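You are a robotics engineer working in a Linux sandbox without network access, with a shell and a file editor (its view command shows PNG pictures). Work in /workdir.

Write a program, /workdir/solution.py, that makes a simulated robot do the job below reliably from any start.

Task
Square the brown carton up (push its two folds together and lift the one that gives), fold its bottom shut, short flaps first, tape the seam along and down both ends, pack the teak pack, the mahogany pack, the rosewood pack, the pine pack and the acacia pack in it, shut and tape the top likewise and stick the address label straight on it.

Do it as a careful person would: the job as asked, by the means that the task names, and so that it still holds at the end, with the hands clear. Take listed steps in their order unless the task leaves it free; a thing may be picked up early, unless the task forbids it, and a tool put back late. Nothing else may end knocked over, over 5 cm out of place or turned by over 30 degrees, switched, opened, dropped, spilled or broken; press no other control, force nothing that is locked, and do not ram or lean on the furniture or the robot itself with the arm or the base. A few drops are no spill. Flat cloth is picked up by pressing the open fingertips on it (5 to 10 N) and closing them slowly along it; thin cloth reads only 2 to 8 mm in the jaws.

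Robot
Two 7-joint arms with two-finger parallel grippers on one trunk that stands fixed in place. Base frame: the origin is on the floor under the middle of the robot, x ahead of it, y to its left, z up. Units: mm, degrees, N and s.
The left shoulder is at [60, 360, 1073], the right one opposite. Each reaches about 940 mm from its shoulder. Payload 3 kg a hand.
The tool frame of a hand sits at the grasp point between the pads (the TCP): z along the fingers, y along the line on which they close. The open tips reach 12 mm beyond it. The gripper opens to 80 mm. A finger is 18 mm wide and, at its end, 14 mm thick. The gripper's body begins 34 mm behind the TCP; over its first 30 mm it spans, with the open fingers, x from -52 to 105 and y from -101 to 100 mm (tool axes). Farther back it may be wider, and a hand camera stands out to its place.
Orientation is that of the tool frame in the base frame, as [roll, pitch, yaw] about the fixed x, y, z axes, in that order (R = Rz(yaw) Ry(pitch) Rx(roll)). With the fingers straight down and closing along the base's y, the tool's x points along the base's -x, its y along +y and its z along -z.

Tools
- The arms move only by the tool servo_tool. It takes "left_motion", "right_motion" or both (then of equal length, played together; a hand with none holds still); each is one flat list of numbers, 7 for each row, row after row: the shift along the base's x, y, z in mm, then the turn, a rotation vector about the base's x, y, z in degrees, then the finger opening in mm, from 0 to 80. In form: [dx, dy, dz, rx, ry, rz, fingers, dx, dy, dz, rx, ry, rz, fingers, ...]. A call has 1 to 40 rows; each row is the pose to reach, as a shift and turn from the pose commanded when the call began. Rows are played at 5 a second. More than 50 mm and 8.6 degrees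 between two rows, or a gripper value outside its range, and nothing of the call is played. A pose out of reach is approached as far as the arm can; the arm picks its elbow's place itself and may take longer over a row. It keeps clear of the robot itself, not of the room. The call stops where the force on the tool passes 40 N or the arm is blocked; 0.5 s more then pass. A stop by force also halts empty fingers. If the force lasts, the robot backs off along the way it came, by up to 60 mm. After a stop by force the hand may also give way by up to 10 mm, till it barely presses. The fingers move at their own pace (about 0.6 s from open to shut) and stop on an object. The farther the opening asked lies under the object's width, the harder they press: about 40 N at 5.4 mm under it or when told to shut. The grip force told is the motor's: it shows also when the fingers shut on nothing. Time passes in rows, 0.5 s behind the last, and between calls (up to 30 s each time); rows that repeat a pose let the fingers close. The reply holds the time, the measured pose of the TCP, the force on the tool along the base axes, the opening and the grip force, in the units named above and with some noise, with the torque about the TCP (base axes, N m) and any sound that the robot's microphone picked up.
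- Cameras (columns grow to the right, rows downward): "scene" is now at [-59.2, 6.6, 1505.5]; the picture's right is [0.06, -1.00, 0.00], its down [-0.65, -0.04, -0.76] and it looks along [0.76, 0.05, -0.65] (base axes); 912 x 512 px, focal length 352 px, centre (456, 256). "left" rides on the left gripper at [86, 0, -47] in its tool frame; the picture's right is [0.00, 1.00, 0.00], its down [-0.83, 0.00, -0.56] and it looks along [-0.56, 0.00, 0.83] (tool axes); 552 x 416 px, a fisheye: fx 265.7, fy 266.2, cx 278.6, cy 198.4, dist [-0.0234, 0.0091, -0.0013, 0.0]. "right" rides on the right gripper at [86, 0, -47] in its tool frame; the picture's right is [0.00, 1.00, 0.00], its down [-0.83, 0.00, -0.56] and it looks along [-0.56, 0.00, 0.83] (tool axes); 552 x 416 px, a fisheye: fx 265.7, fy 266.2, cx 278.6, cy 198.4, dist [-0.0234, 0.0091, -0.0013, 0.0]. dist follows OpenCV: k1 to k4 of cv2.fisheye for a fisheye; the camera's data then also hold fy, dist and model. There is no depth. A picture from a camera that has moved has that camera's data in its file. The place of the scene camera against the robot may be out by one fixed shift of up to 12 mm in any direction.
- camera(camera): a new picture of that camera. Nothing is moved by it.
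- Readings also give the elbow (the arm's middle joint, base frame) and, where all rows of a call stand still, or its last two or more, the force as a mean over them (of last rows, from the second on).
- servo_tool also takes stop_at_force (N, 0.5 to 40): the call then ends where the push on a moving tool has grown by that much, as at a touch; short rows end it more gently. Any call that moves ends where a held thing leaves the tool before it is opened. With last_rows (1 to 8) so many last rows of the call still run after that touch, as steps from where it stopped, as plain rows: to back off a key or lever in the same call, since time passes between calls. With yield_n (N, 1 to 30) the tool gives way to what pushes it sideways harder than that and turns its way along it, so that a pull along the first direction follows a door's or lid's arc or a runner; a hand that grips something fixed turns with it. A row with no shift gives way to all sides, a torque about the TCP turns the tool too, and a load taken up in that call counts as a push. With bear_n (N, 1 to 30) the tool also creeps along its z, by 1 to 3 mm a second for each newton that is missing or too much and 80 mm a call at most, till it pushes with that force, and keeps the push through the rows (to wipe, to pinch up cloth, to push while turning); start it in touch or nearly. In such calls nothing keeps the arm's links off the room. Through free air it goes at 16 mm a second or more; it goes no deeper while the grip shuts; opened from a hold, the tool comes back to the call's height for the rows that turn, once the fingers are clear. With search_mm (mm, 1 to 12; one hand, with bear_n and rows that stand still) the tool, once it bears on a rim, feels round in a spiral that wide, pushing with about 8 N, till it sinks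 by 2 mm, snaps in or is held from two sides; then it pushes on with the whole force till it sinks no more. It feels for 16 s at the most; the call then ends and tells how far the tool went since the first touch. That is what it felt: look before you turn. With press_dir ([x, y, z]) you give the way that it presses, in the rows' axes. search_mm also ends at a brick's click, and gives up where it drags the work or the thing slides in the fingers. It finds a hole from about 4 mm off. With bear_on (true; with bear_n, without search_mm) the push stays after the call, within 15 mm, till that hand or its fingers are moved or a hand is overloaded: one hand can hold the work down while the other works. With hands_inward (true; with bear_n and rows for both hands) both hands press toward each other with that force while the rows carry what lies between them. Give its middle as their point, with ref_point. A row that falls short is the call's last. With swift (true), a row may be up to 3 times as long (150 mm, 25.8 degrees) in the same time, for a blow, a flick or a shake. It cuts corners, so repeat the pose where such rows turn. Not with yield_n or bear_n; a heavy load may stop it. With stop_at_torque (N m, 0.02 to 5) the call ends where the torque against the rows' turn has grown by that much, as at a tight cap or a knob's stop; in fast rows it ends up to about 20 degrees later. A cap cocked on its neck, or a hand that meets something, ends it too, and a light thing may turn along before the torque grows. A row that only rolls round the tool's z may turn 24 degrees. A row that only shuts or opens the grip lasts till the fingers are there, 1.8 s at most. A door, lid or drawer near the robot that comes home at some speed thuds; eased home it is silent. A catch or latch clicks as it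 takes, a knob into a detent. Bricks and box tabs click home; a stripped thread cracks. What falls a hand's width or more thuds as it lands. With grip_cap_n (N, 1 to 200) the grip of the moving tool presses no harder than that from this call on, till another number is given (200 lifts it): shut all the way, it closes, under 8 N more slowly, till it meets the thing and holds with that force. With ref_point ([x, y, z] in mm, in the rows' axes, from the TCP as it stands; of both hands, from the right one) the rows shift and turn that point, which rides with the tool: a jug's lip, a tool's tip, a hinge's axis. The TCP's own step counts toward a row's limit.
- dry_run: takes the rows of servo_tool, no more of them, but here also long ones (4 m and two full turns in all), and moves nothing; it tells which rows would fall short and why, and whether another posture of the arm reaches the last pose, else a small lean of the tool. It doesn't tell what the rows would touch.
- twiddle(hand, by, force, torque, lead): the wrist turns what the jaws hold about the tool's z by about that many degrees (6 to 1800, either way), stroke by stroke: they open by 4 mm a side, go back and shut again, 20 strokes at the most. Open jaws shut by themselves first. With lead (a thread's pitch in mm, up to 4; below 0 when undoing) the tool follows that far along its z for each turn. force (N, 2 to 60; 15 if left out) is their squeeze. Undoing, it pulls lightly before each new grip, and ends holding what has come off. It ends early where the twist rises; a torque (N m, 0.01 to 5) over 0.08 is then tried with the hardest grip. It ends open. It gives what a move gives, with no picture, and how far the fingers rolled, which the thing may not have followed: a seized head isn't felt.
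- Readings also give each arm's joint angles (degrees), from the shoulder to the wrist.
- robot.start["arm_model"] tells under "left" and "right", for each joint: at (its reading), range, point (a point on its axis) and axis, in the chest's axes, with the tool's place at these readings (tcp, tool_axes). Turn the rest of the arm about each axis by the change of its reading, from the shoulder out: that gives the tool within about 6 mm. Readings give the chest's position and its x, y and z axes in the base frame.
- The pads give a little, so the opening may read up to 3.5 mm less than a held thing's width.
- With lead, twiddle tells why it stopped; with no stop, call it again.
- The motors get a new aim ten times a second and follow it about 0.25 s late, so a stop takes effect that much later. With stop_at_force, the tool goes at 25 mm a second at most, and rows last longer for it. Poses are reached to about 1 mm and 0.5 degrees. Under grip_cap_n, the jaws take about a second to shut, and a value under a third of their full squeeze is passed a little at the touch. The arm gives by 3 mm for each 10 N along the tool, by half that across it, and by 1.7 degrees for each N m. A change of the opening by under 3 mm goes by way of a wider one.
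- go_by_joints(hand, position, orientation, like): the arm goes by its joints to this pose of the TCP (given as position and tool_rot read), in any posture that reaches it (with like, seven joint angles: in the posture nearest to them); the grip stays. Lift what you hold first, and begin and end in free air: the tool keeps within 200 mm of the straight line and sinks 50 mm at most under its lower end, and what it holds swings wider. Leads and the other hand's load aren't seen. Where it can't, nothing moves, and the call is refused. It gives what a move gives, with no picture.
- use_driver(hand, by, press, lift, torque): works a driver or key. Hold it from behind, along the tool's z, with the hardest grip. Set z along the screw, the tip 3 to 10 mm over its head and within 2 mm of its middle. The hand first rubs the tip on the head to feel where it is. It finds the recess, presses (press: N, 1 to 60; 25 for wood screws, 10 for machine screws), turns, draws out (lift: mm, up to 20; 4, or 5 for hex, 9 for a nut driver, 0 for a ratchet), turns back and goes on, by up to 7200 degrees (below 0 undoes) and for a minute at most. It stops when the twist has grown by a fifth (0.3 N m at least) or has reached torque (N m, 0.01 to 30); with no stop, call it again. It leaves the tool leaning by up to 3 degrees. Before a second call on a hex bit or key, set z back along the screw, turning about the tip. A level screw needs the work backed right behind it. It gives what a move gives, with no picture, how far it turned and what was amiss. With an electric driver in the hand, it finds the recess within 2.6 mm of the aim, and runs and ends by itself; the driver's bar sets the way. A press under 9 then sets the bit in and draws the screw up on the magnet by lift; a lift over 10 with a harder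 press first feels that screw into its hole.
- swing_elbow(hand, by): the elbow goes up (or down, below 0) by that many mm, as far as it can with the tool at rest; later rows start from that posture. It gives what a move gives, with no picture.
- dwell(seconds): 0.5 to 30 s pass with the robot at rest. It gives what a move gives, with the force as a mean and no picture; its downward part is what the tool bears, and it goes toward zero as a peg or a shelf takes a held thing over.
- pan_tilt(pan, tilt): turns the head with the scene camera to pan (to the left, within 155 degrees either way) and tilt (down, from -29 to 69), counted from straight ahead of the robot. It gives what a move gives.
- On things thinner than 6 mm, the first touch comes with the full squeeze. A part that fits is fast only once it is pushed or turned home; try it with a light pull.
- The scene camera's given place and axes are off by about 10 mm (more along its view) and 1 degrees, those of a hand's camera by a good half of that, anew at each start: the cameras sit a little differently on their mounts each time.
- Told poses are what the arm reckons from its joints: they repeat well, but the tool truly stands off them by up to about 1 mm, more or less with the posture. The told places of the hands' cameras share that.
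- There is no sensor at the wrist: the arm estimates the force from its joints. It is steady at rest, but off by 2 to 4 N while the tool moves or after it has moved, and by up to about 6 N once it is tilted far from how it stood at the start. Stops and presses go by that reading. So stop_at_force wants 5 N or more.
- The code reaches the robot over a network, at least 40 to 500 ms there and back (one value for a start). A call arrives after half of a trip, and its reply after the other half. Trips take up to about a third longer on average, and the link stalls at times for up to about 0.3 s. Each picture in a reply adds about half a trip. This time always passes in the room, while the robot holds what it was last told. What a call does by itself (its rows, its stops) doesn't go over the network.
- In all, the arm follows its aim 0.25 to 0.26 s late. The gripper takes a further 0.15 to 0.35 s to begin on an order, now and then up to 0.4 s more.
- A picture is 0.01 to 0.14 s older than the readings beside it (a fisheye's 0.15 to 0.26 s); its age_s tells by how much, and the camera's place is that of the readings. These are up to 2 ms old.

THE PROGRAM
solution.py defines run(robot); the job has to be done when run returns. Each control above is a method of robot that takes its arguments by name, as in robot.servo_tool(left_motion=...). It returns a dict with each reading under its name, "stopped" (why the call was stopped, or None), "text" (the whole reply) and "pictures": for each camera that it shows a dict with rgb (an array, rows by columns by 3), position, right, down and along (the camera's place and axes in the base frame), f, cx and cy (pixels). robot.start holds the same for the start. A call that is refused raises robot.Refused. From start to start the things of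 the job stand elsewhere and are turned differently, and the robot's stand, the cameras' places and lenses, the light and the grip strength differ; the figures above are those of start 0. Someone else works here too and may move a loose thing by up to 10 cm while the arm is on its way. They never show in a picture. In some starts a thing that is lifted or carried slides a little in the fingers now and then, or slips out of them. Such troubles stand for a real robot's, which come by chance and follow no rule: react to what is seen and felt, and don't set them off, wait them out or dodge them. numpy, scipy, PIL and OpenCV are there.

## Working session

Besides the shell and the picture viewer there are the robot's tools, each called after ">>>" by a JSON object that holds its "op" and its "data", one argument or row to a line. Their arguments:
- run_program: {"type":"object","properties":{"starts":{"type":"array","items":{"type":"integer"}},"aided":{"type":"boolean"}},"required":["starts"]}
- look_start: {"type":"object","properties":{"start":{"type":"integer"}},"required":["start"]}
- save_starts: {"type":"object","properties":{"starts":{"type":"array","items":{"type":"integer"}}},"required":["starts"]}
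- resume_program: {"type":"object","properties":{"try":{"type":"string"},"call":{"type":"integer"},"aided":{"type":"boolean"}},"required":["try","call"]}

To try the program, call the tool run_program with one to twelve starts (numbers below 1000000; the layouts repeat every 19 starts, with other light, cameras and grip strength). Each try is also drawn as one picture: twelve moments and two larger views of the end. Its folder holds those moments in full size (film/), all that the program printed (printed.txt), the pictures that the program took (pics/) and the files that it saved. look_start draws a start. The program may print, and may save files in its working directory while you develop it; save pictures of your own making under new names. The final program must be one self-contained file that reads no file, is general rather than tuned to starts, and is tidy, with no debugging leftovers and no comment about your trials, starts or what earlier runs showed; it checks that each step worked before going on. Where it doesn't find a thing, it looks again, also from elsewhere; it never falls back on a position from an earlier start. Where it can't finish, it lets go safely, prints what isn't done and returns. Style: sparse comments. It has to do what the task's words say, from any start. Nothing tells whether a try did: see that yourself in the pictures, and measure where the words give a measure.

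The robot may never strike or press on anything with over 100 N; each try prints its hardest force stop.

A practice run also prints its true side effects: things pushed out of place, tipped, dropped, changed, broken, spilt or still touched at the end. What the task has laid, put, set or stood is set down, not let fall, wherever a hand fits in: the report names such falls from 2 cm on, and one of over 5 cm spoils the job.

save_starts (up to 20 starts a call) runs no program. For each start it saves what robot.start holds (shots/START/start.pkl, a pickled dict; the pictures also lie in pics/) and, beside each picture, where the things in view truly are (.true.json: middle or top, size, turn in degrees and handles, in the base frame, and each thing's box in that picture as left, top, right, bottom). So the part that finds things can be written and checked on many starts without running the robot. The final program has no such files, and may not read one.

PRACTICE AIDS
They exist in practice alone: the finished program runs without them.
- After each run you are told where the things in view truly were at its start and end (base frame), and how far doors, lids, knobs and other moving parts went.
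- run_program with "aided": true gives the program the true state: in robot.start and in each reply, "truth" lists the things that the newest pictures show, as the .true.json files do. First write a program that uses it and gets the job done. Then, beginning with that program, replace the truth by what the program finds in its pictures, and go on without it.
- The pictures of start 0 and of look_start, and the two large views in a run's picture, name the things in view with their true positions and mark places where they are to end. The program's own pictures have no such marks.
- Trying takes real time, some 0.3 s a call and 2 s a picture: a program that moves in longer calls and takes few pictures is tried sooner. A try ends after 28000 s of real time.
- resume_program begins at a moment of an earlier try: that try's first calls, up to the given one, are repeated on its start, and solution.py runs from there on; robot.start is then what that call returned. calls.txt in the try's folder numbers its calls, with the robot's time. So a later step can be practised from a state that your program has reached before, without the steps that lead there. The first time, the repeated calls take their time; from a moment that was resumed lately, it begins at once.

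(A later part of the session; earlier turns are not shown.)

```bash
cd /workdir/dev; sed -n 1,400p p3.py
```

```text
# The things

WOODS = ('teak', 'mahogany', 'rosewood', 'pine', 'acacia')
LONG, WIDE, CARD = 121.5, 87., 1.75
BASE = LONG + CARD, WIDE + CARD
BOTTOM_UP, UPRIGHT = 183., 98.2
PACK, FLOOR, FEEDER = 28., 3.5, 75.
LOOKS = {
    'tape gun': ({'lying': [Part('red', (-89, -17.5), (130, 22), (16, 42)), Part('red', (35.5, 9.5), (76, 76), 54.5, disc=True)]}, range(-180, 180, 5)),
    'label': ({'fed': [Part('white', (0, 0), (114.6, 76.6), FEEDER)]}, range(-90, 90, 5)),
    **{wood: ({'lying': [Part(colour, (u, 0), (size, 46), PACK, solid=True) for colour, u, size in ((wood, -35.5, 25), ('white', 0, 47), (wood, 35.5, 25))]},
              range(-90, 90, 8)) for wood in WOODS},
}


def lying(*angles):
    """The unfolded carton on its side, opened by so many degrees."""
    return {t: [Part('brown', (0, 0), (273, 240 - 6 * cos(t) + 7 * sin(t)), A(.5, 7, 0, 7) + 170 * sin(t) * A(0, 0, 1, 1), 85 * cos(t) * A(1, 1, -1, -1))]
            for t in angles}, range(-48, 49, 3)


def footprint(name, at, yaw):
    if name == 'tape gun':
        return [patch(at, yaw, (0, 0), (36, 11), 56), patch(at, yaw, (48, 42), (106, -22)), patch(at, yaw, (72, 12), (-84, -17))]
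    return [patch(at, yaw, (71, 60), (14, 0)) if name == 'label' else patch(at, yaw, (48, 23))]


class Box:
    """A standing carton: its middle on the table, s along the seam, n across it, its upper creases at rim."""

    def __init__(self, c, yaw, hinge):
        self.c, self.yaw, self.hinge = A(c[0], c[1], TABLE), yaw, hinge
        self.s, self.n = heading(yaw), heading(yaw - 90)
        self.rim = self.c + Z * hinge
        self.top = self.rim + Z * 5.3
        self.base = [patch(self.c, yaw, BASE)]

    def facing(self, yaw):
        return Box(self.c, yaw + wrap(self.yaw - yaw, 180), self.hinge)


def seam_hold(box, h):
    """A fingertip on each long flap, at the seam's near end."""
    R = frame(-Z * cos(35) - box.s * sin(35), box.s)
    return box.top + box.s * 95 + Z * h - R @ A(9, 0, 12), R, 80


def side_hold(box, h, out=0):
    R = frame(-Z * cos(40) - box.n * sin(40), box.n)
    return box.top + box.n * (58 + out) - box.s * 10 + Z * h - R @ A(9, 0, 12), R, 60


def at_fold(tip, e, side, tilt, ahead, opening):
    R = frame(-Z * cos(tilt) - side * e * sin(tilt), side * e)
    return tip + np.cross(e, Z) * ahead - R @ A(-9, 0, 12), R, opening


def gun_grip(u, w, at, opening=0):
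    """The hand on the gun's handle, pitched so that the handle's end bears on the camera and can't sag."""
    return at, frame(np.cross(u, w) * cos(19) + u * sin(19), -u), opening


def gun_pick(at, yaw):
    u, w = heading(yaw), heading(yaw - 90)
    return gun_grip(u, w, at + Z * 29 - u * 38 + w * 17, 50)


def label_grip(tip, u, pitch, side, skew, opening=0):
    R = frame(u * cos(pitch) - Z * sin(pitch), side * np.cross(Z, u)) @ rot(Y, skew)
    return tip - R[:, 2] * 12, R, opening


# The job

NEAR = 780.
SEAM = 184.


class Job:
    def __init__(self, robot):
        self.b = Bot(robot)
        self.seen, self.middle = {}, 0.
        self.carton = self.box = self.place = self.gun_rest = None
        self.gun_slid = np.zeros(3)

    def steps(self):
        def seal(end, bend):
            return [(f"fold the {end}'s short flaps", self.fold_short, *bend),
                    ('turn the carton', self.swing, SEAM - 180),
                    (f"fold the {end}'s long flaps", self.fold_long),
                    (f"tape the {end}'s seam and one end", self.tape, True),
                    ('turn the carton round', self.spin, SEAM + 180),
                    (f"tape the {end}'s other end", self.tape, False)]

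        return [('find the things', self.take_stock),
                ('square the carton', self.square),
                ('stand it bottom up', self.stand_up),
                *seal('bottom', (160, 0, 4)),
                ('turn the carton', self.spin, 270),
                ('lay it on its side', self.lay_down),
                ('stand it upright', self.set_upright),
                *[(f'pack the {wood} pack', self.pack, wood) for wood in WOODS],
                ('bring the carton to the middle', self.centre),
                *seal('top', (141, 9, 25)),
                ('stick the label on', self.label),
                ('put the tape gun back', self.tidy)]

    def attempt(self, step, *arguments):
        """Tries a step a few times; tells what went wrong last, or None."""
        for _ in range(4):
            try:
                return step(*arguments)
            except (Trouble, self.b.robot.Refused) as trouble:
                why = str(trouble)
                self.withdraw()
        return why

    def withdraw(self):
        """Sets down what the hands hold and brings them up clear."""
        b = self.b
        quietly = contextlib.suppress(Trouble, b.robot.Refused)
        apart = (b.aim['left'][0] - b.aim['right'][0]) * FLAT
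        if norm(apart) < 330 and all(b.aim[h][2] for h in HANDS):
            with quietly:
                b.go(*[shifted(b.aim[h], unit(apart) * k * 18) for h, k in zip(HANDS, (1, -1))], step=10)
        for h in HANDS:
            with quietly:
                if b.holds(h):
                    b.mv(h, up(b.aim[h], TABLE + 24 - b.aim[h][0][2]), stop_at_force=10)
            with quietly:
                if b.aim[h][2] == 0:
                    b.grip(h, 58)
            with quietly:
                b.mv(h, at_height(b.aim[h], 1030), step=25)
        with quietly:
            b.park()

    # Finding

    def take_stock(self):
        """Calibrates the hands' cameras, takes the carton as the measure of colour and finds everything."""
        b = self.b
        b.park()
        scene = b.shoot('scene')
        scene.card = card_by_table([scene], 0)
        flat = find([scene], lying(2)[0], A(720, 0), (170, 450), lying(2)[1])
        self.middle = flat.at[1] + 25 if flat else 0.
        pics = {h: [] for h in HANDS}
        for yaw, *lean in ((0, 2), (0, 48), (70, 28), (0, 28, 25), (0, 28, -25), (-70, 28)):
            b.go(*[eye_pose(A(610, self.middle + k * 290, 1070), yaw * k, *lean) for k in (1, -1)], hold=1)
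            for h in HANDS:
                pics[h].append(b.shoot(h).pic)

        def cams(h): return [Cam(p, b.mount[h], b.card.get(h)) for p in pics[h]]

        for h in HANDS:
            b.mount[h] = mount_error(pics[h])
            b.card[h] = card_by_table(cams(h), self.middle)
        flat = find(cams('left') + cams('right'), lying(2)[0], A(720, self.middle), (170, 300), lying(2)[1])
        expect(flat, 'the flat carton is nowhere to be seen')
        self.carton = flat.at
        for h in HANDS:
            b.card[h] = colour_of(cams(h), plane(flat.at + Z * 10, heading(flat.yaw), heading(flat.yaw + 90), range(-110, 111, 5), range(-170, 171, 5)), .7)
        views = {h: cams(h) for h in HANDS}
        for name, (shapes, yaws) in LOOKS.items():
            found = best(find(views[h], shapes, A(755, self.middle + k * 330), (215, 390), yaws) for h, k in zip(HANDS, (1, -1)))
            self.seen[name] = (found if found and found.score > .55 else self.survey(shapes, yaws))[:2]

    def survey(self, shapes, yaws):
        """Searches the whole table from several places."""
        b, found = self.b, None
        for x, y, yaw in ((600, 270, 0), (680, 170, 0), (620, 430, -30)):
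            b.reach(SAFE, **{h: eye_pose(A(x, self.middle + k * y, 1130), yaw * k, 0) for h, k in zip(HANDS, (1, -1))})
            found = best([found] + [find([b.shoot(h)], shapes, A(745, self.middle), (235, 720), yaws) for h in HANDS])
            if found and found.score > .55:
                break
        expect(found, 'it is nowhere to be seen')
        return found

    def locate(self, name, hover, z):
        """Looks at a thing from the poses that hover gives for it, till it is where the hands came to see it."""
        b, (shapes, yaws) = self.b, LOOKS[name]
        for _ in range(5):
            at, yaw = self.seen[name]
            poses = hover(at, yaw)
            b.reach(z, **poses)
            found = find([b.shoot(h) for h in poses], shapes, at, 130, yaws)
            self.seen[name] = (found or self.survey(shapes, yaws))[:2]
            if found and norm(found.at - at) < 15 and abs(wrap(found.yaw - yaw, 180)) < 15:
                return found[:2]
        raise Trouble(f"the {name} can't be made out")

    def see_carton(self, shapes, yaws, at, z):
        """Looks at the carton from both sides, till it is where the hands came to see it."""
        b = self.b
        for _ in range(4):
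            eyes = [A(at[0] - 130, at[1] + k * 250, SAFE + 45) for k in (1, -1)]
            poses = {h: eye_pose(eye, bearing(at - eye), -5) for h, eye in zip(HANDS, eyes)}
            if any(norm(b.aim[h][0] - poses[h][0]) > 40 for h in HANDS):
                b.reach(z, **poses)
            found = find([b.shoot(h) for h in HANDS], shapes, at, 130, yaws)
            if found and norm(found.at - at) < 40:
                return found
            at = (found or self.survey(shapes, yaws)).at
        raise Trouble("the carton can't be made out")

    def see_box(self, half=BASE):
        """Measures the standing carton; its yaw is the one nearest to what was expected."""
        box = self.box
        shapes = {flaps: [Part('brown', (0, 0), 2 * A(*half), (1, box.hinge + flaps))] for flaps in (3, 85)}
        found = self.see_carton(shapes, range(0, 180, 4), box.c, box.rim[2] + 130)
        self.box = Box(found.at, found.yaw, box.hinge).facing(box.yaw)
        return self.box

    def others(self, *but):
        return [p for name, pose in self.seen.items() if name not in but for p in footprint(name, *pose)]

    def choose_place(self, turns=range(0, 180, 20)):
        """The place nearest the robot's middle where the carton has room to turn."""
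        at, yaw = self.seen['tape gun']
        others = self.others() + footprint('tape gun', at + self.gun_shift(at, yaw, []), yaw)

        def cost(c):
            free = room([patch(c, turn, BASE) for turn in turns], others)
            return abs(c[1] + 20) / 10 + (675 - c[0]) / 3 + max(0, 30 - free) + 3 * max(0, 12 - free)
        self.place = min((A(x, y, TABLE) for x in (660, 675) for y in range(-170, 171, 10)), key=cost)

    # Setting the carton up

    def square(self):
        for _ in range(5):
            at, yaw, t, _ = self.see_carton(*lying(*range(2, 24, 2), *range(25, 80, 6), *range(80, 101, 4)), self.carton, 960)
            self.carton, e = at, heading(yaw + 90)
            if t > 82:
                return
            if t < 5:
                self.squeeze_folds(at + e * 85 * cos(t), yaw)
            else:
                self.lift_fold(at + e * 85 * cos(t), yaw, t)
        raise Trouble("the carton doesn't stay square")

    def finger_room(self, at, yaw, openings):
        """Where along a fold's wall, and how far apart, the fingers find room."""
        def cost(choice):
            ahead, opening = choice
            return max(0, 15 - room([patch(at, yaw, (opening / 2 + 20, 17), (ahead, 0))], self.others())) + (abs(ahead) - opening) / 20
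        return min(((a, g) for g in openings for a in range(-36, 37, 6) if abs(a) + g / 2 < 38), key=cost)

    def squeeze_folds(self, o, yaw):
        """Pushes the folds together till the right one rises; o is the middle of the wall that lies on the table."""
        b, e = self.b, heading(yaw + 90)
        left, right = self.finger_room(o + e * 143, yaw, (2, 30, 60)), self.finger_room(o - e * 302, yaw, (2, 30))

        def hands(t, pre, right_pre=None):
            shift, tilt = 170 * (cos(2) - cos(t)), lerp(t, [40, 66], [5, 22])
            return (at_fold(o + e * (120 + 3.5 * sin(t) - shift - pre) + Z * (1.3 + 18 * sin(tilt) + 2.5 * ramp(t, 22, 38)), e, 1, tilt, *left),
                    at_fold(o + e * (-121.5 - 170 * cos(t) - shift + (pre if right_pre is None else right_pre)) + Z * (170 * sin(t) - 1), e, -1, -12, *right))

        b.reach(900, **{h: up(p, 60) for h, p in zip(HANDS, hands(2, -7))})
        b.go(*hands(2, -7), step=8)
        expect(max(b.give(h)[2] for h in HANDS) < 4, "the fingers don't reach the table")
        b.go(*hands(2, 16), step=4, hold=2)
        expect((b.give('left') - b.give('right')) @ e > 12, "the folds aren't between the hands")
        b.both([hands(t, lerp(t, [4, 10, 22], [16, 9, 3])) for t in (3, 4, 5, 6, 7, 8, 10, 12, *range(15, 67, 3))], hold=1)
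        b.robot.dwell(seconds=6)
        b.both([hands(t, lerp(t, [12, 30], [-8, 0]), 0) for t in range(62, 9, -4)] + [[up(p, z) for p in hands(10, -8, -6)] for z in (0, 70)])

    def lift_fold(self, o, yaw, rest):
        """Lifts the right fold far past square, since the card springs back."""
        b, f, e, first = self.b, heading(yaw), heading(yaw + 90), min(rest - 1, 25)
        fingers = self.finger_room(o + e * 143, yaw, (2, 30, 60))
        ahead, _ = self.finger_room(o - e * (145 + 170 * cos(first)), yaw, [0])

        def foot(t): return -120 - 170 * (cos(first) - cos(min(t, 75)))

        def left(t, pre):
            rise = lerp(t, [25, 75], [0, 12])
            tilt = max(5 + rise, t - 40)
            return at_fold(o + e * (foot(t) + 240 * cos(rise) + 3.5 * sin(t + rise) - pre - 4 * sin(tilt)) + Z * (3 + 240 * sin(rise)), e, 1, tilt, *fingers)

        def corner(at, t, rock, pre, down):
            u, v, wall = e * cos(rock) + Z * sin(rock), Z * cos(rock) - e * sin(rock), t + rock
            R = frame(-v * cos(12) + u * sin(12), -f)
            touch = -3.5 * sin(wall) + (9 - 3.5 * cos(wall)) * .21 if wall < 78 else max((9 * cos(wall) - 3.5) / sin(wall), -9.2)
            return o + f * ahead + e * (at - 170 * cos(t)) + Z * (3.5 + 170 * sin(t)) + u * (touch + pre) - v * (9 + down) - R @ A(0, -30, 12), R, 60

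        def right(t, pre=1., down=None):
            return corner(foot(t), t, lerp(t, [25, 75, 88, 100], [0, 12, 12, 0]), pre, lerp(t, [75, 88, 110, 130], [1, 7, 5, 3]) if down is None else down)

        way = [corner(-120, t, 0, -8, 0) for t in np.linspace(rest - 1, first, 1 + int((rest - first) / 4))]
        b.reach(930, right=up(way[0], 45), left=up(left(first, -8), 40 + 170 * sin(rest)))
        b.mv('right', *way, step=9)
        b.mv('left', up(left(first, -8), 30))
        b.mv('left', left(first, -8), step=8)
        b.go(left(first, 4), right(first, 4), step=6, hold=1)
        expect((b.give('left') - b.give('right')) @ e > 2.5, "the folds aren't between the hands")
        b.both([(left(t, pre), right(t, pre)) for t in np.linspace(first, 88, 28)[1:] for pre in [lerp(t, [6, 12, 25, 80, 92], [4, 6, 3, 2.5, 1])]], hold=1)
        b.go([shifted(b.aim['left'], e * a + Z * z) for a, z in ((0, -15), (8, -20), (25, -15), (50, 30), (150, 160))],
             [right(t) for t in (90, 93, 96, 100, 100)], step=12)
        b.mv('right', *map(right, np.arange(100, 133, 2.5)), hold=2)
        b.robot.dwell(seconds=15)
        off = shifted(right(100, -2, -2), Z * 4 - e * 30)
        b.mv('right', *[right(t, -2, -2) for t in range(130, 100, -5)], off)
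        b.mv('right', shifted(off, e * 70), step=8, hold=1)
        b.mv('right', shifted(off, e * 55), shifted(off, e * 55 + Z * 80))
        self.carton = o + e * (foot(90) + 124)

    def roll(self, middle, yaw, grip, to):
        """Takes the carton by its end walls and turns it a quarter away from the robot; middle and to are the walls'."""
        b, s, n = self.b, heading(yaw), heading(yaw - 90)

        def hands(pre, Q=np.eye(3), d=0):
            poses = []
            for k in (1, -1):
                R = frame(-s * k * cos(25) + n * sin(25), -n)
                poses.append(turned((middle + grip + s * k * (123.5 - pre) - R @ A(9, 0, 12), R, 20), middle, Q, d))
            return poses

        def held():
            expect((b.give('left') - b.give('right')) @ unit(b.pos('left') - b.pos('right')) > 7, "the carton isn't between the hands")

        b.reach(1000, **{h: up(p, 45) for h, p in zip(HANDS, hands(-40))})
        b.go(*hands(-15), step=20)
        b.go(*hands(7), step=6, hold=2)
        held()
        way = []
        for a in (0, 5, 15, 30, 45, 60, 75, 85, 90):
            z = lerp(a, [0, 15, 45, 75, 90], [max(860, middle[2] + 20), 905, 935, max(900, to[2] + 35), to[2] + 15])
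            k = ramp(a, 15, 85)
            way.append(hands(7, rot(Z, (90 - yaw) * k) @ rot(s, a), (to - middle) * FLAT * k + Z * (z - middle[2])))
        b.both(way, hold=1)
        held()
        Q = rot(Z, 90 - yaw) @ rot(s, 90)
        b.go(*hands(7, Q, to - middle - Z), step=5, hold=1)
        b.go(*hands(-8, Q, to - middle - Z), step=5)
        b.go(*[[p, at_height(p, 1000)] for p in hands(-40, Q, to - middle + Z * 30)])

    def stand_up(self):
        at, yaw, _, _ = self.see_carton(*lying(88, 92), self.carton, 1000)
        self.choose_place()
        self.roll(at + Z * 88.5, yaw + 90, Z * 52, self.place + Z * 137)
        self.box = Box(self.place, 90, BOTTOM_UP)

    def lay_down(self):
        box = self.see_box().facing(90)
        self.roll(box.c + Z * 135, box.yaw, Z * 5, self.place + X * 42 + Z * 88.5)
        self.box = Box(self.place, 90, 2 * WIDE)

    def set_upright(self):
        box = self.see_box((BASE[0], 94.5)).facing(90)
        self.roll(box.c + box.n * 42 + Z * 88.5, box.yaw, Z * 52 - box.n * 25, self.place + Z * 53.3)
        self.box = Box(self.place, 90, UPRIGHT)

    # Turning it

    def swing(self, yaw, to=None):
        """Turns and slides the open carton by its near long flap."""
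        b, to = self.b, self.place if to is None else to
        for _ in range(4):
            box = self.see_box().facing((90 + yaw) / 2)
            if norm(box.c - to) < 8 and abs(box.yaw - yaw) < 5:
                return
            pinch = box.rim - box.n * WIDE + Z * 70, frame(-Z, box.s), 44
            b.reach(pinch[0][2] + 60, left=up(pinch, 40), right=PARK['right'])
            b.mv('left', pinch, step=10)
            b.grip('left', 0)
            expect(b.gap('left') > 1, "the flap isn't between the fingers")
            n = int(max(abs(yaw - box.yaw) / 4.5, norm(to - box.c) / 12)) + 2
            b.mv('left', *[turned(up(pinch, 1), box.c, rot(Z, (yaw - box.yaw) * t), (to - box.c) * t)[:2] for t in np.linspace(0, 1, n)], hold=1)
            b.grip('left', 44)
            b.mv('left', up(b.aim['left'], 60))
            self.box = Box(to, yaw, box.hinge)
        raise Trouble("the carton doesn't follow the hand")

    def centre(self):
        self.choose_place()
        self.swing(90)

    def spin(self, yaw):
        """Turns the shut carton between both hands, by one pair of walls after the other."""
        b, first = self.b, 45 - 1.6 * bearing(self.place)
        for _ in range(3):
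            box = self.see_box()
            if norm(box.c - self.place) < 15 and abs(yaw - box.yaw) < 5:
                return
            while abs(yaw - box.yaw) + norm(box.c - self.place) > 1e-3:
                quarters = int(np.floor((box.yaw - first + 1) / 90))
                side = box.yaw - 90 * quarters
                turn = min(yaw - box.yaw, first + 90 - side)

                def hands(pre, t=0., lift=0):
                    poses = []
                    for n in (heading(side), -heading(side)):
                        R = frame(-Z * cos(8) - n * sin(8), n)
                        pose = box.top + n * (BASE[quarters % 2] - pre) + Z * (lift - 24) - R @ A(-9, 0, 12), R, 70
                        poses.append(turned(pose, box.c, rot(Z, turn * t), (self.place - box.c) * t))
                    return poses
```

```bash
cd /workdir/dev; sed -n 401,780p p3.py
```

```text
                b.reach(box.top[2] + 45, **dict(zip(HANDS, hands(-14, 0, 35))))
                b.go(*hands(-14), step=12)
                b.go(*hands(4.5), step=6, hold=1)
                expect((b.give('left') - b.give('right')) @ heading(side) > 3, "the carton isn't between the hands")
                b.both([hands(4.5, t) for t in np.linspace(0, 1, int(abs(turn) / 6 + norm(self.place - box.c) / 15) + 2)], hold=1)
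                b.both([hands(-2, 1), hands(-14, 1), hands(-14, 1, 55)], step=25)
                self.box = box = Box(self.place, box.yaw + turn, box.hinge)
        raise Trouble("the carton doesn't follow the hands")

    # Shutting it

    def fold_short(self, most, push, wait):
        """Bends both short flaps far into the carton, so that they spring back no higher than level."""
        b, box = self.b, self.see_box().facing(90)

        def hands(a, h):
            return [(box.rim + k * box.s * (LONG - a + 54) + box.n * 26 + Z * (h + 12), frame(-Z, -box.n), 80) for k in (1, -1)]

        def both(path, **options): b.both([hands(*p) for p in path], **options)

        def touch(t):
            if t <= 90:
                d = lerp(t, [0, 90], [56, 45])
                return A(d * sin(t) - CARD * cos(t), d * cos(t) + CARD * sin(t))
            a = lerp(t, [90, 130, 150, 165], [45, 45, 32, 24])
            return A(a, CARD / sin(t) - (a - 14) * np.tan(np.radians(t - 90)))

        b.reach(box.rim[2] + 130, **dict(zip(HANDS, hands(-25, 100))))
        both([(-25, 60)], step=15)
        press = A(-.6, -.8) * push
        both([(-6, 56), *map(touch, (*range(0, 130, 6), *np.linspace(130, most, 8))), touch(most) + press / 2, touch(most) + press], hold=2)
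        felt = min(norm(b.give(h)) for h in HANDS)
        b.robot.dwell(seconds=wait)
        both([*map(touch, np.linspace(most, 90, 6)), (42, 20), (35, 50), (0, 120)], step=25)
        expect(felt > 2, "a short flap wasn't under the finger")

    def fold_long(self):
        b, box = self.b, self.see_box().facing(SEAM)

        def hands(t, pre, d=58):
            poses = []
            for n in (box.n, -box.n):
                R = frame(-Z * cos(30) - n * sin(30), n)
                along, out = Z * cos(t) - n * sin(t), n * cos(t) + Z * sin(t)
                poses.append((box.rim + Z * 3.5 + n * WIDE + along * d + out * (CARD + 9 * abs(R[:, 0] @ out) - pre) - R[:, 2] * 12, R, 60))
            return poses

        def both(path, **options): b.both([hands(*p) for p in path], **options)

        b.reach(box.rim[2] + 135, **dict(zip(HANDS, hands(0, -20, 100))))
        both([(0, -18)], step=15)
        both([(0, -5), *[(t, 1) for t in range(0, 91, 5)], (90, 4)], hold=5)
        gives = [b.give(h)[2] for h in HANDS]
        both([*[(t, -3) for t in range(85, 36, -8)], (37, -25, 110)])
        expect(min(gives) > 1.5 and max(gives) < 9, "the long flaps don't lie flat")

    # Taping

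    def gun_shift(self, at, yaw, walls):
        """The least shift of the gun that leaves the hand room beside the label feeder."""
        tall = footprint('label', *self.seen['label']) + walls

        def cost(d):
            hand = room([patch(at + d, yaw, (45, 101), (-62, -17))], tall)
            return norm(d) + 6 * max(0, 8 - hand) + 9 * max(0, 5 - room(footprint('tape gun', at + d, yaw), tall))
        return min((heading(yaw + t) * d for t in range(0, 360, 30) for d in range(0, 101, 10)), key=cost)

    def see_gun(self):
        return self.locate('tape gun', lambda at, yaw: {'right': eye_pose(at - heading(yaw) * 125 + Z * 235, yaw, 0)}, 950)

    def slide_gun(self, at, yaw, by):
        b, u = self.b, heading(yaw)
        pose = at + Z * 46 - u * 45 + heading(yaw - 90) * 17, frame(-Z, -u), 50
        b.mv('right', up(pose, 30))
        b.mv('right', pose, hold=1, stop_at_force=15)
        b.grip('right', 0, hold=2)
        expect(b.holds('right'), "the gun's handle isn't between the fingers")
        b.mv('right', shifted(pose, by)[:2], step=8, hold=1)
        b.grip('right', 50)
        b.mv('right', up(b.aim['right'], 60))
        self.seen['tape gun'] = at + by, yaw

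    def take_gun(self, box):
        b, (at, yaw) = self.b, self.see_gun()
        by = self.gun_shift(at, yaw, box.base)
        if norm(by):
            self.slide_gun(at, yaw, by)
            self.gun_slid += 0 if self.gun_rest else by
            at, yaw = self.see_gun()
        self.gun_rest = self.gun_rest or (at, yaw)
        b.mv('right', up(gun_pick(at, yaw), 45))
        b.mv('right', gun_pick(at, yaw), hold=1, stop_at_force=15)
        b.grip('right', 0, hold=3)
        if not 18 < b.gap('right') < 26:
            b.grip('right', 60)
            raise Trouble("the gun's handle isn't between the fingers")

    def bear(self, pose, normal, give):
        """Presses the roller on a face till the arm gives by that much; tells how far past the pose its aim then is."""
        depth = give
        for _ in range(6):
            self.b.mv('right', shifted(pose, -normal * depth), step=3, hold=2)
            short = give - self.b.give('right') @ normal
            if abs(short) < .8:
                return depth
            depth += 1.1 * short
        raise Trouble("the roller doesn't find the carton")

    def lay_strip(self, box, roller, begin, whole):
        b, end = self.b, BASE[0] + 13
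        sink = self.bear(roller(begin, 13, -10), Z, 4.2)
        if whole:
            b.mv('right', roller(15, 13 - sink, -10), step=8, hold=1)
            expect('rip' in b.sounds, "the tape doesn't take")
            b.mv('left', seam_hold(box, 5), shifted(seam_hold(box, 40), box.s * 25), shifted(seam_hold(box, 60), box.s * 30 + box.n * 150),
                 side_hold(box, 50, 45), side_hold(box, 8), step=30)
            b.mv('left', side_hold(box, -7), step=5, hold=1)
            sink += self.bear(roller(15, 17.2 - sink, -10), Z, 4.2) - 4.2
        b.mv('right', roller(end - 18, 13 - sink, -10), step=8, hold=1)
        r = 18.5 - sink
        try:
            b.mv('right', *[roller(BASE[0] + r * sin(a), r * cos(a), -10 - 80 * a / 90) for a in (0, 22, 45, 68, 90)], roller(BASE[0] + r, -9, -90))
            wall = BASE[0] + r - 1.5
            wall -= self.bear(roller(wall, -9, -90), box.s, 3.6)
            b.mv('right', roller(wall, -52, -90), step=4, hold=2)
            b.sounds.clear()
            b.mv('right', roller(wall + 9, -54, -75), roller(wall + 8, -54, -60), roller(wall + 5, -54, -48))
            for a, lean in ((1.5, -42), (-2.5, -40), (-6.5, -38)):
                if 'snap' not in b.sounds:
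                    b.mv('right', roller(wall + a, -54, lean), step=4, turn=3, hold=1)
        finally:
            if b.holds('right'):
                b.mv('right', shifted(b.aim['right'], box.s * 36), roller(end + 30, 60, -30), step=25)

    def tape(self, whole):
        """Lays a strip toward the robot and down the near end: over the whole seam, or from its last third."""
        b, box = self.b, self.see_box().facing(SEAM)
        self.box, begin = box, -88 if whole else 35
        hold = seam_hold if whole else side_hold

        def roller(a, z, lean):
            u, w = box.s * sin(lean) - Z * cos(lean), box.s * cos(lean) + Z * sin(lean)
            return gun_grip(u, w, box.top + box.s * a + Z * z - u * 179 - w * 33)

        self.take_gun(box)
        rest = gun_pick(*self.gun_rest)[:2]
        beside = shifted(roller(-20, 60, -20), -box.n * 190)
        level = A(650, beside[0][1] - 60, max(1060, beside[0][2])), rest[1]
        back = [up(rest, 25)]
        try:
            b.reach(box.top[2] + 130, left=hold(box, 70))
            b.mv('left', hold(box, -7), step=10)
            b.mv('right', up(b.aim['right'], 60), step=10)
            back = [level, at_height(rest, 960), *back]
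            b.mv('right', at_height(b.aim['right'], 960), level, beside, roller(begin, 60, -10))
            back = [shifted(roller(100, 70, -25), -box.n * 120), beside, *back]
            b.mv('right', roller(begin, 24, -10), step=15)
            b.sounds.clear()
            self.lay_strip(box, roller, begin, whole)
        finally:
            if b.holds('right'):
                b.mv('right', up(b.aim['right'], 15), *back)
                b.mv('right', up(rest, 1), step=6, hold=1)
                b.grip('right', 50)
                self.seen['tape gun'], self.gun_rest = self.gun_rest, None
                b.go(*[at_height(b.aim[h], box.top[2] + 60) for h in HANDS], step=25)
        self.check_tape(box, begin)

    def check_tape(self, box, begin):
        self.b.reach(box.top[2] + 110, left=PARK['left'], right=eye_pose(box.top + box.s * 250 + Z * 190, SEAM - 180, -8))
        cam = self.b.shoot('right')
        for line in (plane(box.top, box.n, box.s, (-55, -11, 11, 55), np.arange(begin + 25, LONG - 5, 3)),
                     plane(box.top + box.s * BASE[0], box.n, -Z, (-55, -11, 11, 55), np.arange(10, 40, 2))):
            yellow = cam.at(cam.tint[2], line)
            expect(np.mean(yellow[:, 1:3].min(1) - yellow[:, ::3].mean(1) > .12) > .85, "the tape doesn't cover the seam and the end")

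    def tidy(self):
        if norm(self.gun_slid) > 15:
            self.slide_gun(*self.see_gun(), -self.gun_slid)
            self.gun_slid = np.zeros(3)
        self.b.park()

    # Packing

    def pack_grip(self, h, at, yaw):
        return min(((at + Z * 25, frame(-Z, heading(yaw + k)), 66) for k in (0, 180)), key=lambda p: abs(self.b.roll(h, p) + 20))

    def pack_room(self, h, at, yaw):
        """What the hand and wrist cover, up to the flaps' height, as they take a pack."""
        return [patch(at, bearing(self.pack_grip(h, at, yaw)[1][:, 0]), half, (shift, 0)) for half, shift in (((32, 102), 0), ((80, 40), 27))] + \
               [patch(at, bearing(at - self.b.shoulder[h]), (100, 58), (-45, 0))]

    def box_place(self, keep_free, others, h=None):
        """The nearest place to slide the carton to that leaves these patches free and, for a hand, is in its reach."""
        box = self.box.facing(90)
        for c in [box.c] + sorted((A(x, y, TABLE) for x in (645, 675) for y in range(-160, 321, 20)), key=lambda c: norm(c - box.c)):
            moved = c is not box.c
            base = [patch(c, 90, BASE)] if moved else box.base
            if (not h or self.b.span(h, c + X * 30) < NEAR - 10 * moved) and room(base, keep_free) > 6 + 10 * moved:
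                if not moved or room([patch(p, 90, BASE) for p in np.linspace(c, box.c, 6, endpoint=False)], others) > 10:
                    return c

    def plan_pack(self, wood):
        """Which hand takes the pack, whereto it is drawn first if it lies badly, and where the carton has to stand for that."""
        at, yaw = self.seen[wood]
        others, plans = self.others(wood), []
        hands = sorted((h for h in HANDS if self.b.span(h, at) < 910), key=lambda h: self.b.span(h, at))
        for h in hands:
            c = self.box_place(self.pack_room(h, at, yaw), self.others(), h)
            if self.b.span(h, at) < NEAR + 8 and c is not None and room([patch(at, yaw, (10, 48))], others) > 0:
                return h, None, c
        for h in hands:
            S, lean = self.b.shoulder[h] * FLAT + Z * TABLE, max(0, self.b.span(h, at) - NEAR) * 1.35
            for turn, r in itertools.product(range(-10, 11, 2), (12, 45, 90)):
                to = S + heading(bearing(at - S) + turn) * (NEAR - r)
                way = room([patch(p, yaw, (48, 23)) for p in np.linspace(to, at, 6, endpoint=False)], others)
                fingers = room([patch(to, yaw, (14, 50))], others)
                if way > -25 and to[0] > 600:
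                    c = self.box_place([patch(p, bearing(at - S), (60 + lean, 102), (-lean, 0)) for p in (at, to)], self.others())
                    then = self.box_place(self.pack_room(h, to, yaw), others, h)
                    if c is not None and then is not None:
                        crowding = 20 * max(0, 15 - way) + 20 * max(0, 10 - fingers)
                        plans.append((3 * norm(to - at) + crowding + norm(c - self.box.c) + norm(then - c), h, to, c))
        expect(plans, f'the {wood} pack is out of reach')
        return min(plans, key=lambda p: p[0])[1:]

    def draw_in(self, h, at, to):
        """Slides a far pack nearer under the fingertips."""
        b, out = self.b, unit((at - self.b.shoulder[h]) * FLAT)
        tilt = lerp(b.span(h, at), [790, 830, 860, 885], [8, 18, 30, 42])
        R = frame(-Z * cos(tilt) + out * sin(tilt), out)

        def tip(p, z): return p + Z * (PACK + z) - R @ A(-9, 0, 12), R, 6

        b.reach(985, **{h: tip(at - out * 90, 200)})
        b.mv(h, tip(at - out * 60, 80), tip(at - out * 15, 25), step=25)
        b.mv(h, tip(at, 6), tip(at, -4), step=4, hold=1)
        b.mv(h, tip(to, -4), step=10, hold=1)
        b.mv(h, tip(to, 10), tip(to - out * 20, 200), step=25)

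    def pack(self, wood):
        b = self.b

        def afar(at, _):
            out = bearing(at - b.shoulder[h])
            return {h: eye_pose(at - heading(out) * max(110, b.span(h, at) - 660) + Z * 310, out, 0)}

        self.see_box()
        for _ in range(10):
            if wood not in self.seen:
                return
            (at, yaw), (h, to, c) = self.seen[wood], self.plan_pack(wood)
            if norm(c - self.box.c):
                self.swing(90, c)
                continue
            b.park(*set(HANDS) - {h})
            if norm(self.locate(wood, afar, 985)[0] - at) > 8:
                continue
            if to is None:
                self.move_pack(h, wood)
            else:
                self.draw_in(h, self.seen[wood][0], to)
                self.seen[wood] = to, yaw
                self.locate(wood, afar, 985)
        raise Trouble(f"the {wood} pack doesn't come within reach")

    def move_pack(self, h, wood):
        b, (shapes, yaws), (at, yaw) = self.b, LOOKS[wood], self.seen[wood]
        pick = self.pack_grip(h, at, yaw)
        b.reach(975, **{h: up(pick, 100)})
        found = find([b.shoot(h)], shapes, at, 130, yaws)
        self.seen[wood] = (found or self.seen[wood])[:2]
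        if found and norm(found.at - at) < 12 and abs(wrap(found.yaw - yaw, 180)) < 10:
            pick = turned(pick, at, rot(Z, wrap(found.yaw - yaw, 180)), found.at - at)
            b.mv(h, up(pick, 30))
            b.mv(h, pick, hold=1, stop_at_force=15)
            b.grip(h, 0, hold=3)
            expect(41 < b.gap(h) < 50, f"the {wood} pack isn't between the fingers")
            b.mv(h, up(pick, 50)[:2], step=12)
            self.stow(h, wood, pick[:2])

    def stow(self, h, wood, pick):
        """The first two packs go to the carton's ends, the others on a stack between them: that leaves the short flaps room to bend."""
        b, box, slot = self.b, self.box.facing(90), WOODS.index(wood)
        inward = box.s * (-1 if h == 'left' else 1)

        def inside(a, z, opening=None, off=26.5, lean=0):
            return box.c + box.n * off + inward * a + Z * z, frame(-Z + inward * sin(lerp(a, [17, 26], [0, 8])) - box.n * sin(lean), -box.n), opening

        try:
            b.reach(975, **{h: inside(0, 215, off=12, lean=6)})
            b.mv(h, inside(0, 146, off=12, lean=6), inside(0, 146, off=33, lean=6), inside(0, 118, off=31, lean=3), step=5, stop_at_force=12)
        except Trouble:
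            if b.holds(h):
                b.reach(975, **{h: up(pick, 30)})
                b.mv(h, pick, step=8, hold=1)
                b.grip(h, 66)
            elif room([patch(b.pos(h), 0, (1, 1))], box.base) < -30:
                del self.seen[wood]
            raise
        del self.seen[wood]
        a = 0 if slot > 1 else 26 if (slot == 0) == (h == 'left') else -21
        low = max(34, FLOOR + 25 + PACK * (slot - 2))
        with contextlib.suppress(Trouble):
            b.mv(h, inside(0, max(70, low + 12)), inside(a, low + 12), step=12, hold=1)
            b.mv(h, inside(a, low), step=4, hold=1)
        b.grip(h, 58)
        if a:
            back, on = (-19, 17) if a > 0 else (26, -19)
            with contextlib.suppress(Trouble):
                b.mv(h, inside(a, 55), inside(back, 55, 0), step=20, hold=2)
                b.mv(h, inside(back, 34), inside(on, 34), step=8)
                b.mv(h, *[inside(on, 34, opening) for opening in (20, 40, 60, 72, 80)], hold=2)
            b.mv(h, inside(0, 36, 60))
        b.mv(h, inside(0, 235), step=30)

    # Labelling

    def label(self):
        """Pinches the label's free end, lets it hang, sets its other end on a long flap and lays it down from there."""
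        if self.box.c[1] > 75:
            self.choose_place([SEAM])
            self.spin(self.box.yaw)
        b, box = self.b, self.see_box().facing(SEAM)

        def fingers(at, yaw):
            """Skewed so that they don't line up with the forearm."""
            off = yaw - bearing(at - b.shoulder['right'])
            side = 1 if off > 4 else -1
            return side, max(0, .8 * (32 - side * off))

        def pinch(at, yaw, back, z, opening=0, pitch=38):
            return label_grip(at + Z * (FEEDER + z) - heading(yaw) * (41 + back), heading(yaw), pitch, *fingers(at, yaw), opening)

        b.park('left')
        found = self.locate('label', lambda *p: {'right': pinch(*p, 20, 130, 80, 80)}, 950)
        side, skew = fingers(*found)
        b.reach(940, right=pinch(*found, 40, 130, 36, 75))
        b.mv('right', pinch(*found, 40, 60, 36), pinch(*found, 35, 1, 36), step=25)
        b.mv('right', pinch(*found, 0, 1, 36), step=8, hold=1)
        b.mv('right', pinch(*found, 0, 8, 16), pinch(*found, -2, 14), hold=3)
        b.mv('right', *[pinch(*found, back, z) for back, z in ((3, 22), (10, 45), (20, 110))], step=6)
        b.mv('right', pinch(*found, 20, 200, 0, 75))
        u, middle = box.s * side, box.top - box.n * 43 + box.s * 30

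        def lay(t, z=0, opening=0, ahead=0):
            crease = middle + u * (57 - 76 * cos(t) + ahead) + Z * (76 * sin(t) + z)
            return label_grip(crease - u * 27 * cos(85) + Z * 27 * sin(85), u, 85, side, skew, opening)

        def rub(a, w, z=-3):
            return label_grip(middle + u * a + box.n * w + Z * z, u, 90, side, 0)

        b.reach(995, right=lay(85, 25))
        b.mv('right', *[lay(t, -2) for t in (85, 78, 70, 62, 54, 46, 38, 30, 22, 14, 7, 0)], step=5, hold=1)
        b.mv('right', *[lay(0, 0, opening, 9) for opening in (20, 20, 50, 50, 80, 80)], lay(0, 35, 80, 9), step=10)
        b.mv('right', rub(20, 0, 50), rub(20, 0, 8), hold=1)
        b.mv('right', rub(20, 0), rub(-42, 0), rub(-42, 24), rub(42, 24), rub(42, -24), rub(-42, -24), rub(-42, -24, 20), step=7)
        b.reach(box.top[2] + 60, right=eye_pose(middle + box.s * 90 + Z * 200, SEAM - 180, 0))
        stuck = find([b.shoot('right')], {'stuck': [Part('white', (0, 0), (114.6, 76.6), box.top[2] + 1 - TABLE)]}, middle, 60, range(-90, 90, 3))
        expect(stuck and abs(wrap(stuck.yaw - box.yaw, 180)) < 8, "the label isn't straight on the carton")


def run(robot):
    job = Job(robot)
    steps = job.steps()
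    for k, (_, step, *arguments) in enumerate(steps):
        why = job.attempt(step, *arguments)
        if why:
            print(f'Stopped: {why}. Not done:', '; '.join(name for name, *_ in steps[k:]))
            return
    print('The carton is packed, taped and labelled.')
```

```bash
cd /workdir/dev; cat scan2.py; cat dbg.py; cat mk2.sh; cat lg.sh; cat t6.py; cat off.py
```

```text
# mock scan of the whole Job with stubbed perception (dev only)
import sys; sys.path.insert(0,'/workdir/dev')
from mock import Mock
import pickle
for f in ('p1','p2','p3'): exec(open('/workdir/dev/%s.py'%f).read())
np.set_printoptions(precision=0, suppress=True, linewidth=200)
LAY=pickle.load(open('/workdir/dev/layouts.pkl','rb'))
def margins(m,i0=0):
    w={}
    for t,q in m.trace[i0:]:
        for h in HANDS:
            a=m.arm[h]; d=np.minimum(q[h]-a.lo,a.hi-q[h]); d[3]=min(q[h][3]-30,174-q[h][3])
            if d.min()<w.get(h,(99,))[0]: w[h]=(int(d.min()),'q%d'%(d.argmin()+1))
    return w
_expect=expect
def expect(ok,why):
    if 'out of reach' in why: _expect(ok,why)
class C: pic=None; table=None; tint=[0,0,0]
C.at=lambda s,im,P: np.zeros(P.shape[:2])
Bot.shoot=lambda b,c: C()
Bot.holds=lambda b,h: b.aim[h][2]==0
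Bot.gap=lambda b,h: 22
Job.bear=lambda j,pose,n,g: (j.b.mv('right',shifted(pose,-n*g),step=3,hold=2),g)[1]
mount_error=lambda p: np.zeros(6); table_colour=lambda *a: None; Cam=lambda *a: None
W={}
def find(cams,parts,at,within,yaws):
    j=W['job']; name=next((n for n,v in LOOKS.items() if v[0] is parts),None)
    if name is None: return (j.box.c,j.box.yaw)
    if name in j.seen: return j.seen[name]
    return W['lay'][name]
def scan(n,only=None,verbose=False):
    m=Mock(n); j=Job(m); W['job']=j; lay=W['lay']={k:(A(v[0][0],v[0][1],TABLE),v[1]) for k,v in LAY[n].items()}
    if 'tape gun' not in lay: lay['tape gun']=(A(739,-276,TABLE),-7) if n==0 else (A(750,lay['flat carton'][0][1]-370,TABLE),0)
    out=[]; W['m']=m; W['spans']=[]
    for name,step,*a in j.steps():
        i0,b0,t0=len(m.trace),len(m.bad),m.t
        try: step(*a)
        except Trouble as e: out.append('%s TROUBLE %s'%(name,e)); j.seen.pop(a[0] if a else '',None)
        W['spans'].append((name,i0,len(m.trace)))
        w=margins(m,i0); low={h:v for h,v in w.items() if v[0]<6}
        if low or len(m.bad)>b0 or verbose: out.append('  %s %.0fs %s %s'%(name,m.t-t0,low,m.bad[b0:b0+1]+m.bad[-1:] if len(m.bad)>b0 else ''))
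    print('L%d t=%.0f place'%(n,m.t),j.place[:2]); print('\n'.join(out)); sys.stdout.flush()
if __name__=='__main__':
    for n in map(int,sys.argv[1:]): scan(n,verbose=len(sys.argv)==2)


# ---- dev only
import pickle, sys
np.set_printoptions(precision=1, suppress=True, linewidth=250)
_log = open('log.txt', 'w', buffering=1)
_S = {'n': 0, 'truth': {}, 'b': None}
def L(*a): print(*a, file=_log)
def _who():
    f, out = sys._getframe(2), []
    while f:
        if f.f_code.co_name in Job.__dict__ and f.f_code.co_name != 'attempt': out.append('%s:%d' % (f.f_code.co_name, f.f_lineno))
        f = f.f_back
    return '<'.join(out[:2])
def _tell(T):
    out = []
    for t in T:
        n = t['name'].replace('brown carton', 'C')
        if 'now' in t:
            if 'flap' in n and abs(t['now']) < .5 or n in ('C back wall', 'C right wall'): continue
            out.append('%s %.1f' % (n[2:].replace(' flap', '').replace('bottom', 'B').replace('top', 'T'), t['now']))
        elif n == 'C inside': out.append('in %s %s' % (t['top'], t['yaw']))
        elif 'pack' in n and t['foot_top_z'][0] > 741: out.append('%s %s %s %s' % (n[:2], t['centre'], t['yaw'], t['tilt']))
    return '; '.join(sorted(out))
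class _Spy:
    def __init__(s, r): s.r, s.start, s.Refused = r, r.start, r.Refused
    def __getattr__(s, k):
        def f(**a):
            _S['n'] += 1
            try: return getattr(s.r, k)(**a)
            except s.Refused as e:
                L('REFUSED', k, e); _S['n'] -= 1; raise
        return f
_play = Bot.play
def _p(b, rows, **o):
    try: _play(b, rows, **o)
    except Trouble as e:
        L('  !!', e, [l[:300] for l in b.last['text'].split('\n') if 'as far as' in l or 'stopped' in l]); raise
    finally:
        L('#%d t=%.0f %s' % (_S['n'], b.last['time'], _who()), *['| %s %s g%s F%s %.1f/%.0f q%s' % (h[0], b.pos(h).round(), b.give(h), A(*b.last[h + '_contact_force']).round(), b.gap(h), b.last[h + '_grip_force'], A(*b.last[h + '_joint angles']).astype(int)) for h in rows],
          *[l for l in b.last['text'].split('\n') if l.startswith('heard')])
Bot.play = _p
_shoot = Bot.shoot
def _s(b, c):
    new = c not in b.pictures; cam = _shoot(b, c); _S['b'] = b
    if new:
        T = b.last.get('truth') or []
        _S['truth'].update({t['name']: t for t in T})
        pickle.dump({**cam.pic, 'truth': T, 'fix': b.mount.get(c), 'card': b.card.get(c)}, open('%03d%s.pkl' % (_S['n'], c[0]), 'wb'))
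        L('  pic %03d%s' % (_S['n'], c[0]), _who(), _tell(T))
    return cam
Bot.shoot = _s
def _f(cams, shapes, at, within, yaws):
    found = _find(cams, shapes, at, within, yaws)
    k = next((n for n, v in LOOKS.items() if v[0] is shapes), 'label' if 'stuck' in shapes else 'box' if 85 in shapes and 3 in shapes else 'carton')
    if not found:
        score, a, y = search(cams, next(iter(shapes.values())), at, within, yaws)
        L('  find %s x%d NONE (first shape: score %.2f fit %.2f)' % (k, len(cams), score, refine(cams, next(iter(shapes.values())), a, y)[2]), a[:2], y); return found
    name, dy = {'carton': ('brown carton', 90), 'box': ('brown carton inside', 0), 'tape gun': ('red tape gun', 0), 'label': ('address label', 90)}.get(k, (k + ' pack', 0))
    t = _S['truth'].get(name)
    a = found.at + (heading(found.yaw + 90) * 85 * cos(found.shape) if k == 'carton' else 0)
    err = t and ('err', (a - A(*t.get('centre', t.get('top'))))[:2], '%.1f' % wrap(found.yaw - t['yaw'] - dy, 180))
    L('  find %s/%s x%d score %.2f fit %.2f' % (k, found.shape, len(cams), found.score, refine(cams, shapes[found.shape], *found[:2])[2]), found.at[:2], '%.1f' % found.yaw, *(err or ()))
    return found
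_find, find = find, _f
_attempt = Job.attempt
def _a(j, step, *a):
    def wrapped(*a):
        L('STEP', step.__name__, a, 'call', _S['n'])
        pickle.dump({'job': {k: v if k != 'box' or v is None else (v.c, v.yaw, v.hinge) for k, v in j.__dict__.items() if k != 'b'}, 'mount': j.b.mount, 'card': j.b.card}, open('state%03d.pk' % _S['n'], 'wb'))
        try: return step(*a)
        except Exception as e:
            L('TROUBLE', repr(e)); print('t=%.0f #%d %s: %s' % (j.b.last['time'], _S['n'], step.__name__, str(e)[:70])); raise
    return _attempt(j, wrapped, *a)
Job.attempt = _a
_run = run
def run(robot): _run(_Spy(robot))
#!/bin/bash
cd /workdir/dev; cat p1.py p2.py p3.py "$@" > ../solution.py; python3 -m py_compile ../solution.py
#!/bin/bash
# lg.sh run from-call to-call : compact log without transit moves
awk -v a=$2 -v b=$3 '/^#/{n=substr($1,2)+0} /^STEP/{n=$NF+0} /^  pic/{n=substr($2,1,3)+0} n>=a&&n<=b' /workdir/runs/$1/log.txt | grep -vE "^#[0-9]+ t=[0-9]+ (locate|see_box|survey|withdraw|take_stock)[^|]*\|" | sed -E 's/ q\[[^]]*\]//g; s/<[a-z_]+:[0-9]+//; s/\[ +/[/g; s/ +/ /g; s/\. / /g; s/\.\]/]/g' | awk '!(/^ pic/ && p){print} {p=/^ pic/}' | cut -c1-${4:-200}
exec(open('scan2.py').read().split("if __name__")[0])
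pp=Job.plan_pack
def dbg(self,wood):
    t=time.time(); h,to,c=r=pp(self,wood); at,yaw=self.seen[wood]
    if to is not None or norm(c-self.box.c) or h=='right':
        o=self.others(wood)
        print('   ',wood[:3],h[0],at[:2],'span %.0f'%self.b.span(h,at),'' if to is None else ('-> %s way %.0f fing %.0f'%(to[:2],room([patch(p, yaw, (48, 23)) for p in np.linspace(to, at, 6, endpoint=False)], o),room([patch(to, yaw, (14, 50))], o))),'box %s->%s'%(self.box.c[:2],c[:2]) if norm(c-self.box.c) else '','%.1fs'%(time.time()-t))
    return r
Job.plan_pack=dbg
import time
for n in map(int,sys.argv[1:]): scan(n)
import glob, os, time, json, pickle
for f in ('p1','p2','p3'): exec(open('/workdir/dev/%s.py'%f).read())
def pk(run,name): return pickle.load(open('/workdir/runs/%s/%s.pkl'%(run,name),'rb'))
def tr(pic,name): return next((t for t in pic['truth'] if t['name']==name),None)
def save(ims,cols=None,f='/workdir/pics/m.png'):
    if not isinstance(ims,list): ims=[ims]
    ims=[np.nan_to_num(i) if i.ndim==3 else np.repeat(np.nan_to_num(i)[...,None],3,2) for i in ims]
    cols=cols or len(ims); h=max(i.shape[0] for i in ims); w=max(i.shape[1] for i in ims)
    W=np.zeros((h*((len(ims)+cols-1)//cols),w*cols,3),np.uint8)
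    for k,i in enumerate(ims): W[(k//cols)*h:(k//cols)*h+i.shape[0],(k%cols)*w:(k%cols)*w+i.shape[1]]=np.clip(i,0,255)
    cv2.imwrite(f,W[:,:,::-1])
def fixes(run):
    f='/workdir/runs/%s/fix.pkl'%run
    if not os.path.exists(f):
        pickle.dump({h:mount_error([pk(run,os.path.basename(g)[:-4]) for g in sorted(glob.glob('/workdir/runs/%s/c%s?.pkl'%(run,h)))])[0] for h in 'lr'},open(f,'wb'))
    return pickle.load(open(f,'rb'))
def truths(run,pat='*'):
    T={}
    for g in sorted(glob.glob('/workdir/runs/%s/%s.pkl'%(run,pat))):
        if 'fix' in g: continue
        for t in pickle.load(open(g,'rb')).get('truth') or []: T[t['name']]=t
    return T
def shot(n,c):
    f='/workdir/shots/%d/pics/000_%s'%(n,c); d=json.load(open(f+'.json')); d['rgb']=cv2.imread(f+'.png')[:,:,::-1].copy(); d['position']=A(*d['position']); return d
_T={}
def cam(run,name,h):
    if (run,h) not in _T:
        names=['s0'] if h=='s' else [os.path.basename(g)[:-4] for g in sorted(glob.glob('/workdir/runs/%s/c%s?.pkl'%(run,h)))]
        fx=fixes(run).get(h,np.zeros(6)); cs=[Cam(pk(run,n),fx) for n in names]
        _T[run,h]=fx,table_colour(cs,cs[0].eye[1])
    return Cam(pk(run,name),*_T[run,h])
def draw(c,parts,at,yaw,s=2,crop=True):
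    im=cv2.resize(c.rgb,None,fx=s,fy=s,interpolation=cv2.INTER_CUBIC); Q=rot(Z,yaw); U=[]
    for p in parts:
        for uv in c.px(p.outline((c.eye-at*FLAT)@Q)[0]@Q.T+at*FLAT):
            uv=(uv+.5)*s-.5; U.append(uv); cv2.circle(im,tuple(int(round(v)) for v in uv),1,(0,255,0),-1)
    lo=np.maximum(np.min(U,0)-30,0).astype(int); hi=(np.max(U,0)+30).astype(int)
    im=im[lo[1]:hi[1],lo[0]:hi[0]] if crop else im
    return im[::-1,::-1] if c.dist is not None else im
np.set_printoptions(precision=1, suppress=True, linewidth=200)
def pcam(run,name):
    p=pk(run,name); return Cam(p,p['fix'] if p['fix'] is not None else np.zeros(6),p['table'] if p['table'] is not None else table_colour([Cam(p)],0))
def tp(pic,name,dy=0):
    t=tr(pic,name); return A(*t.get('centre',t.get('top'))[:2],TABLE),t['yaw']+dy
def calib(run):
    """the 6+6 calibration cams of a p-build run"""
    out={}
    for h in 'lr':
        names=sorted(os.path.basename(g)[:-4] for g in glob.glob('/workdir/runs/%s/[0-9]*%s.pkl'%(run,h)))
        st=pickle.load(open(sorted(glob.glob('/workdir/runs/%s/state*.pk'%run))[1],'rb')); H={'l':'left','r':'right'}[h]
        out[H]=[Cam(pk(run,n),st['mount'][H],st['table'][H]) for n in names[:6]]
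    return out
```

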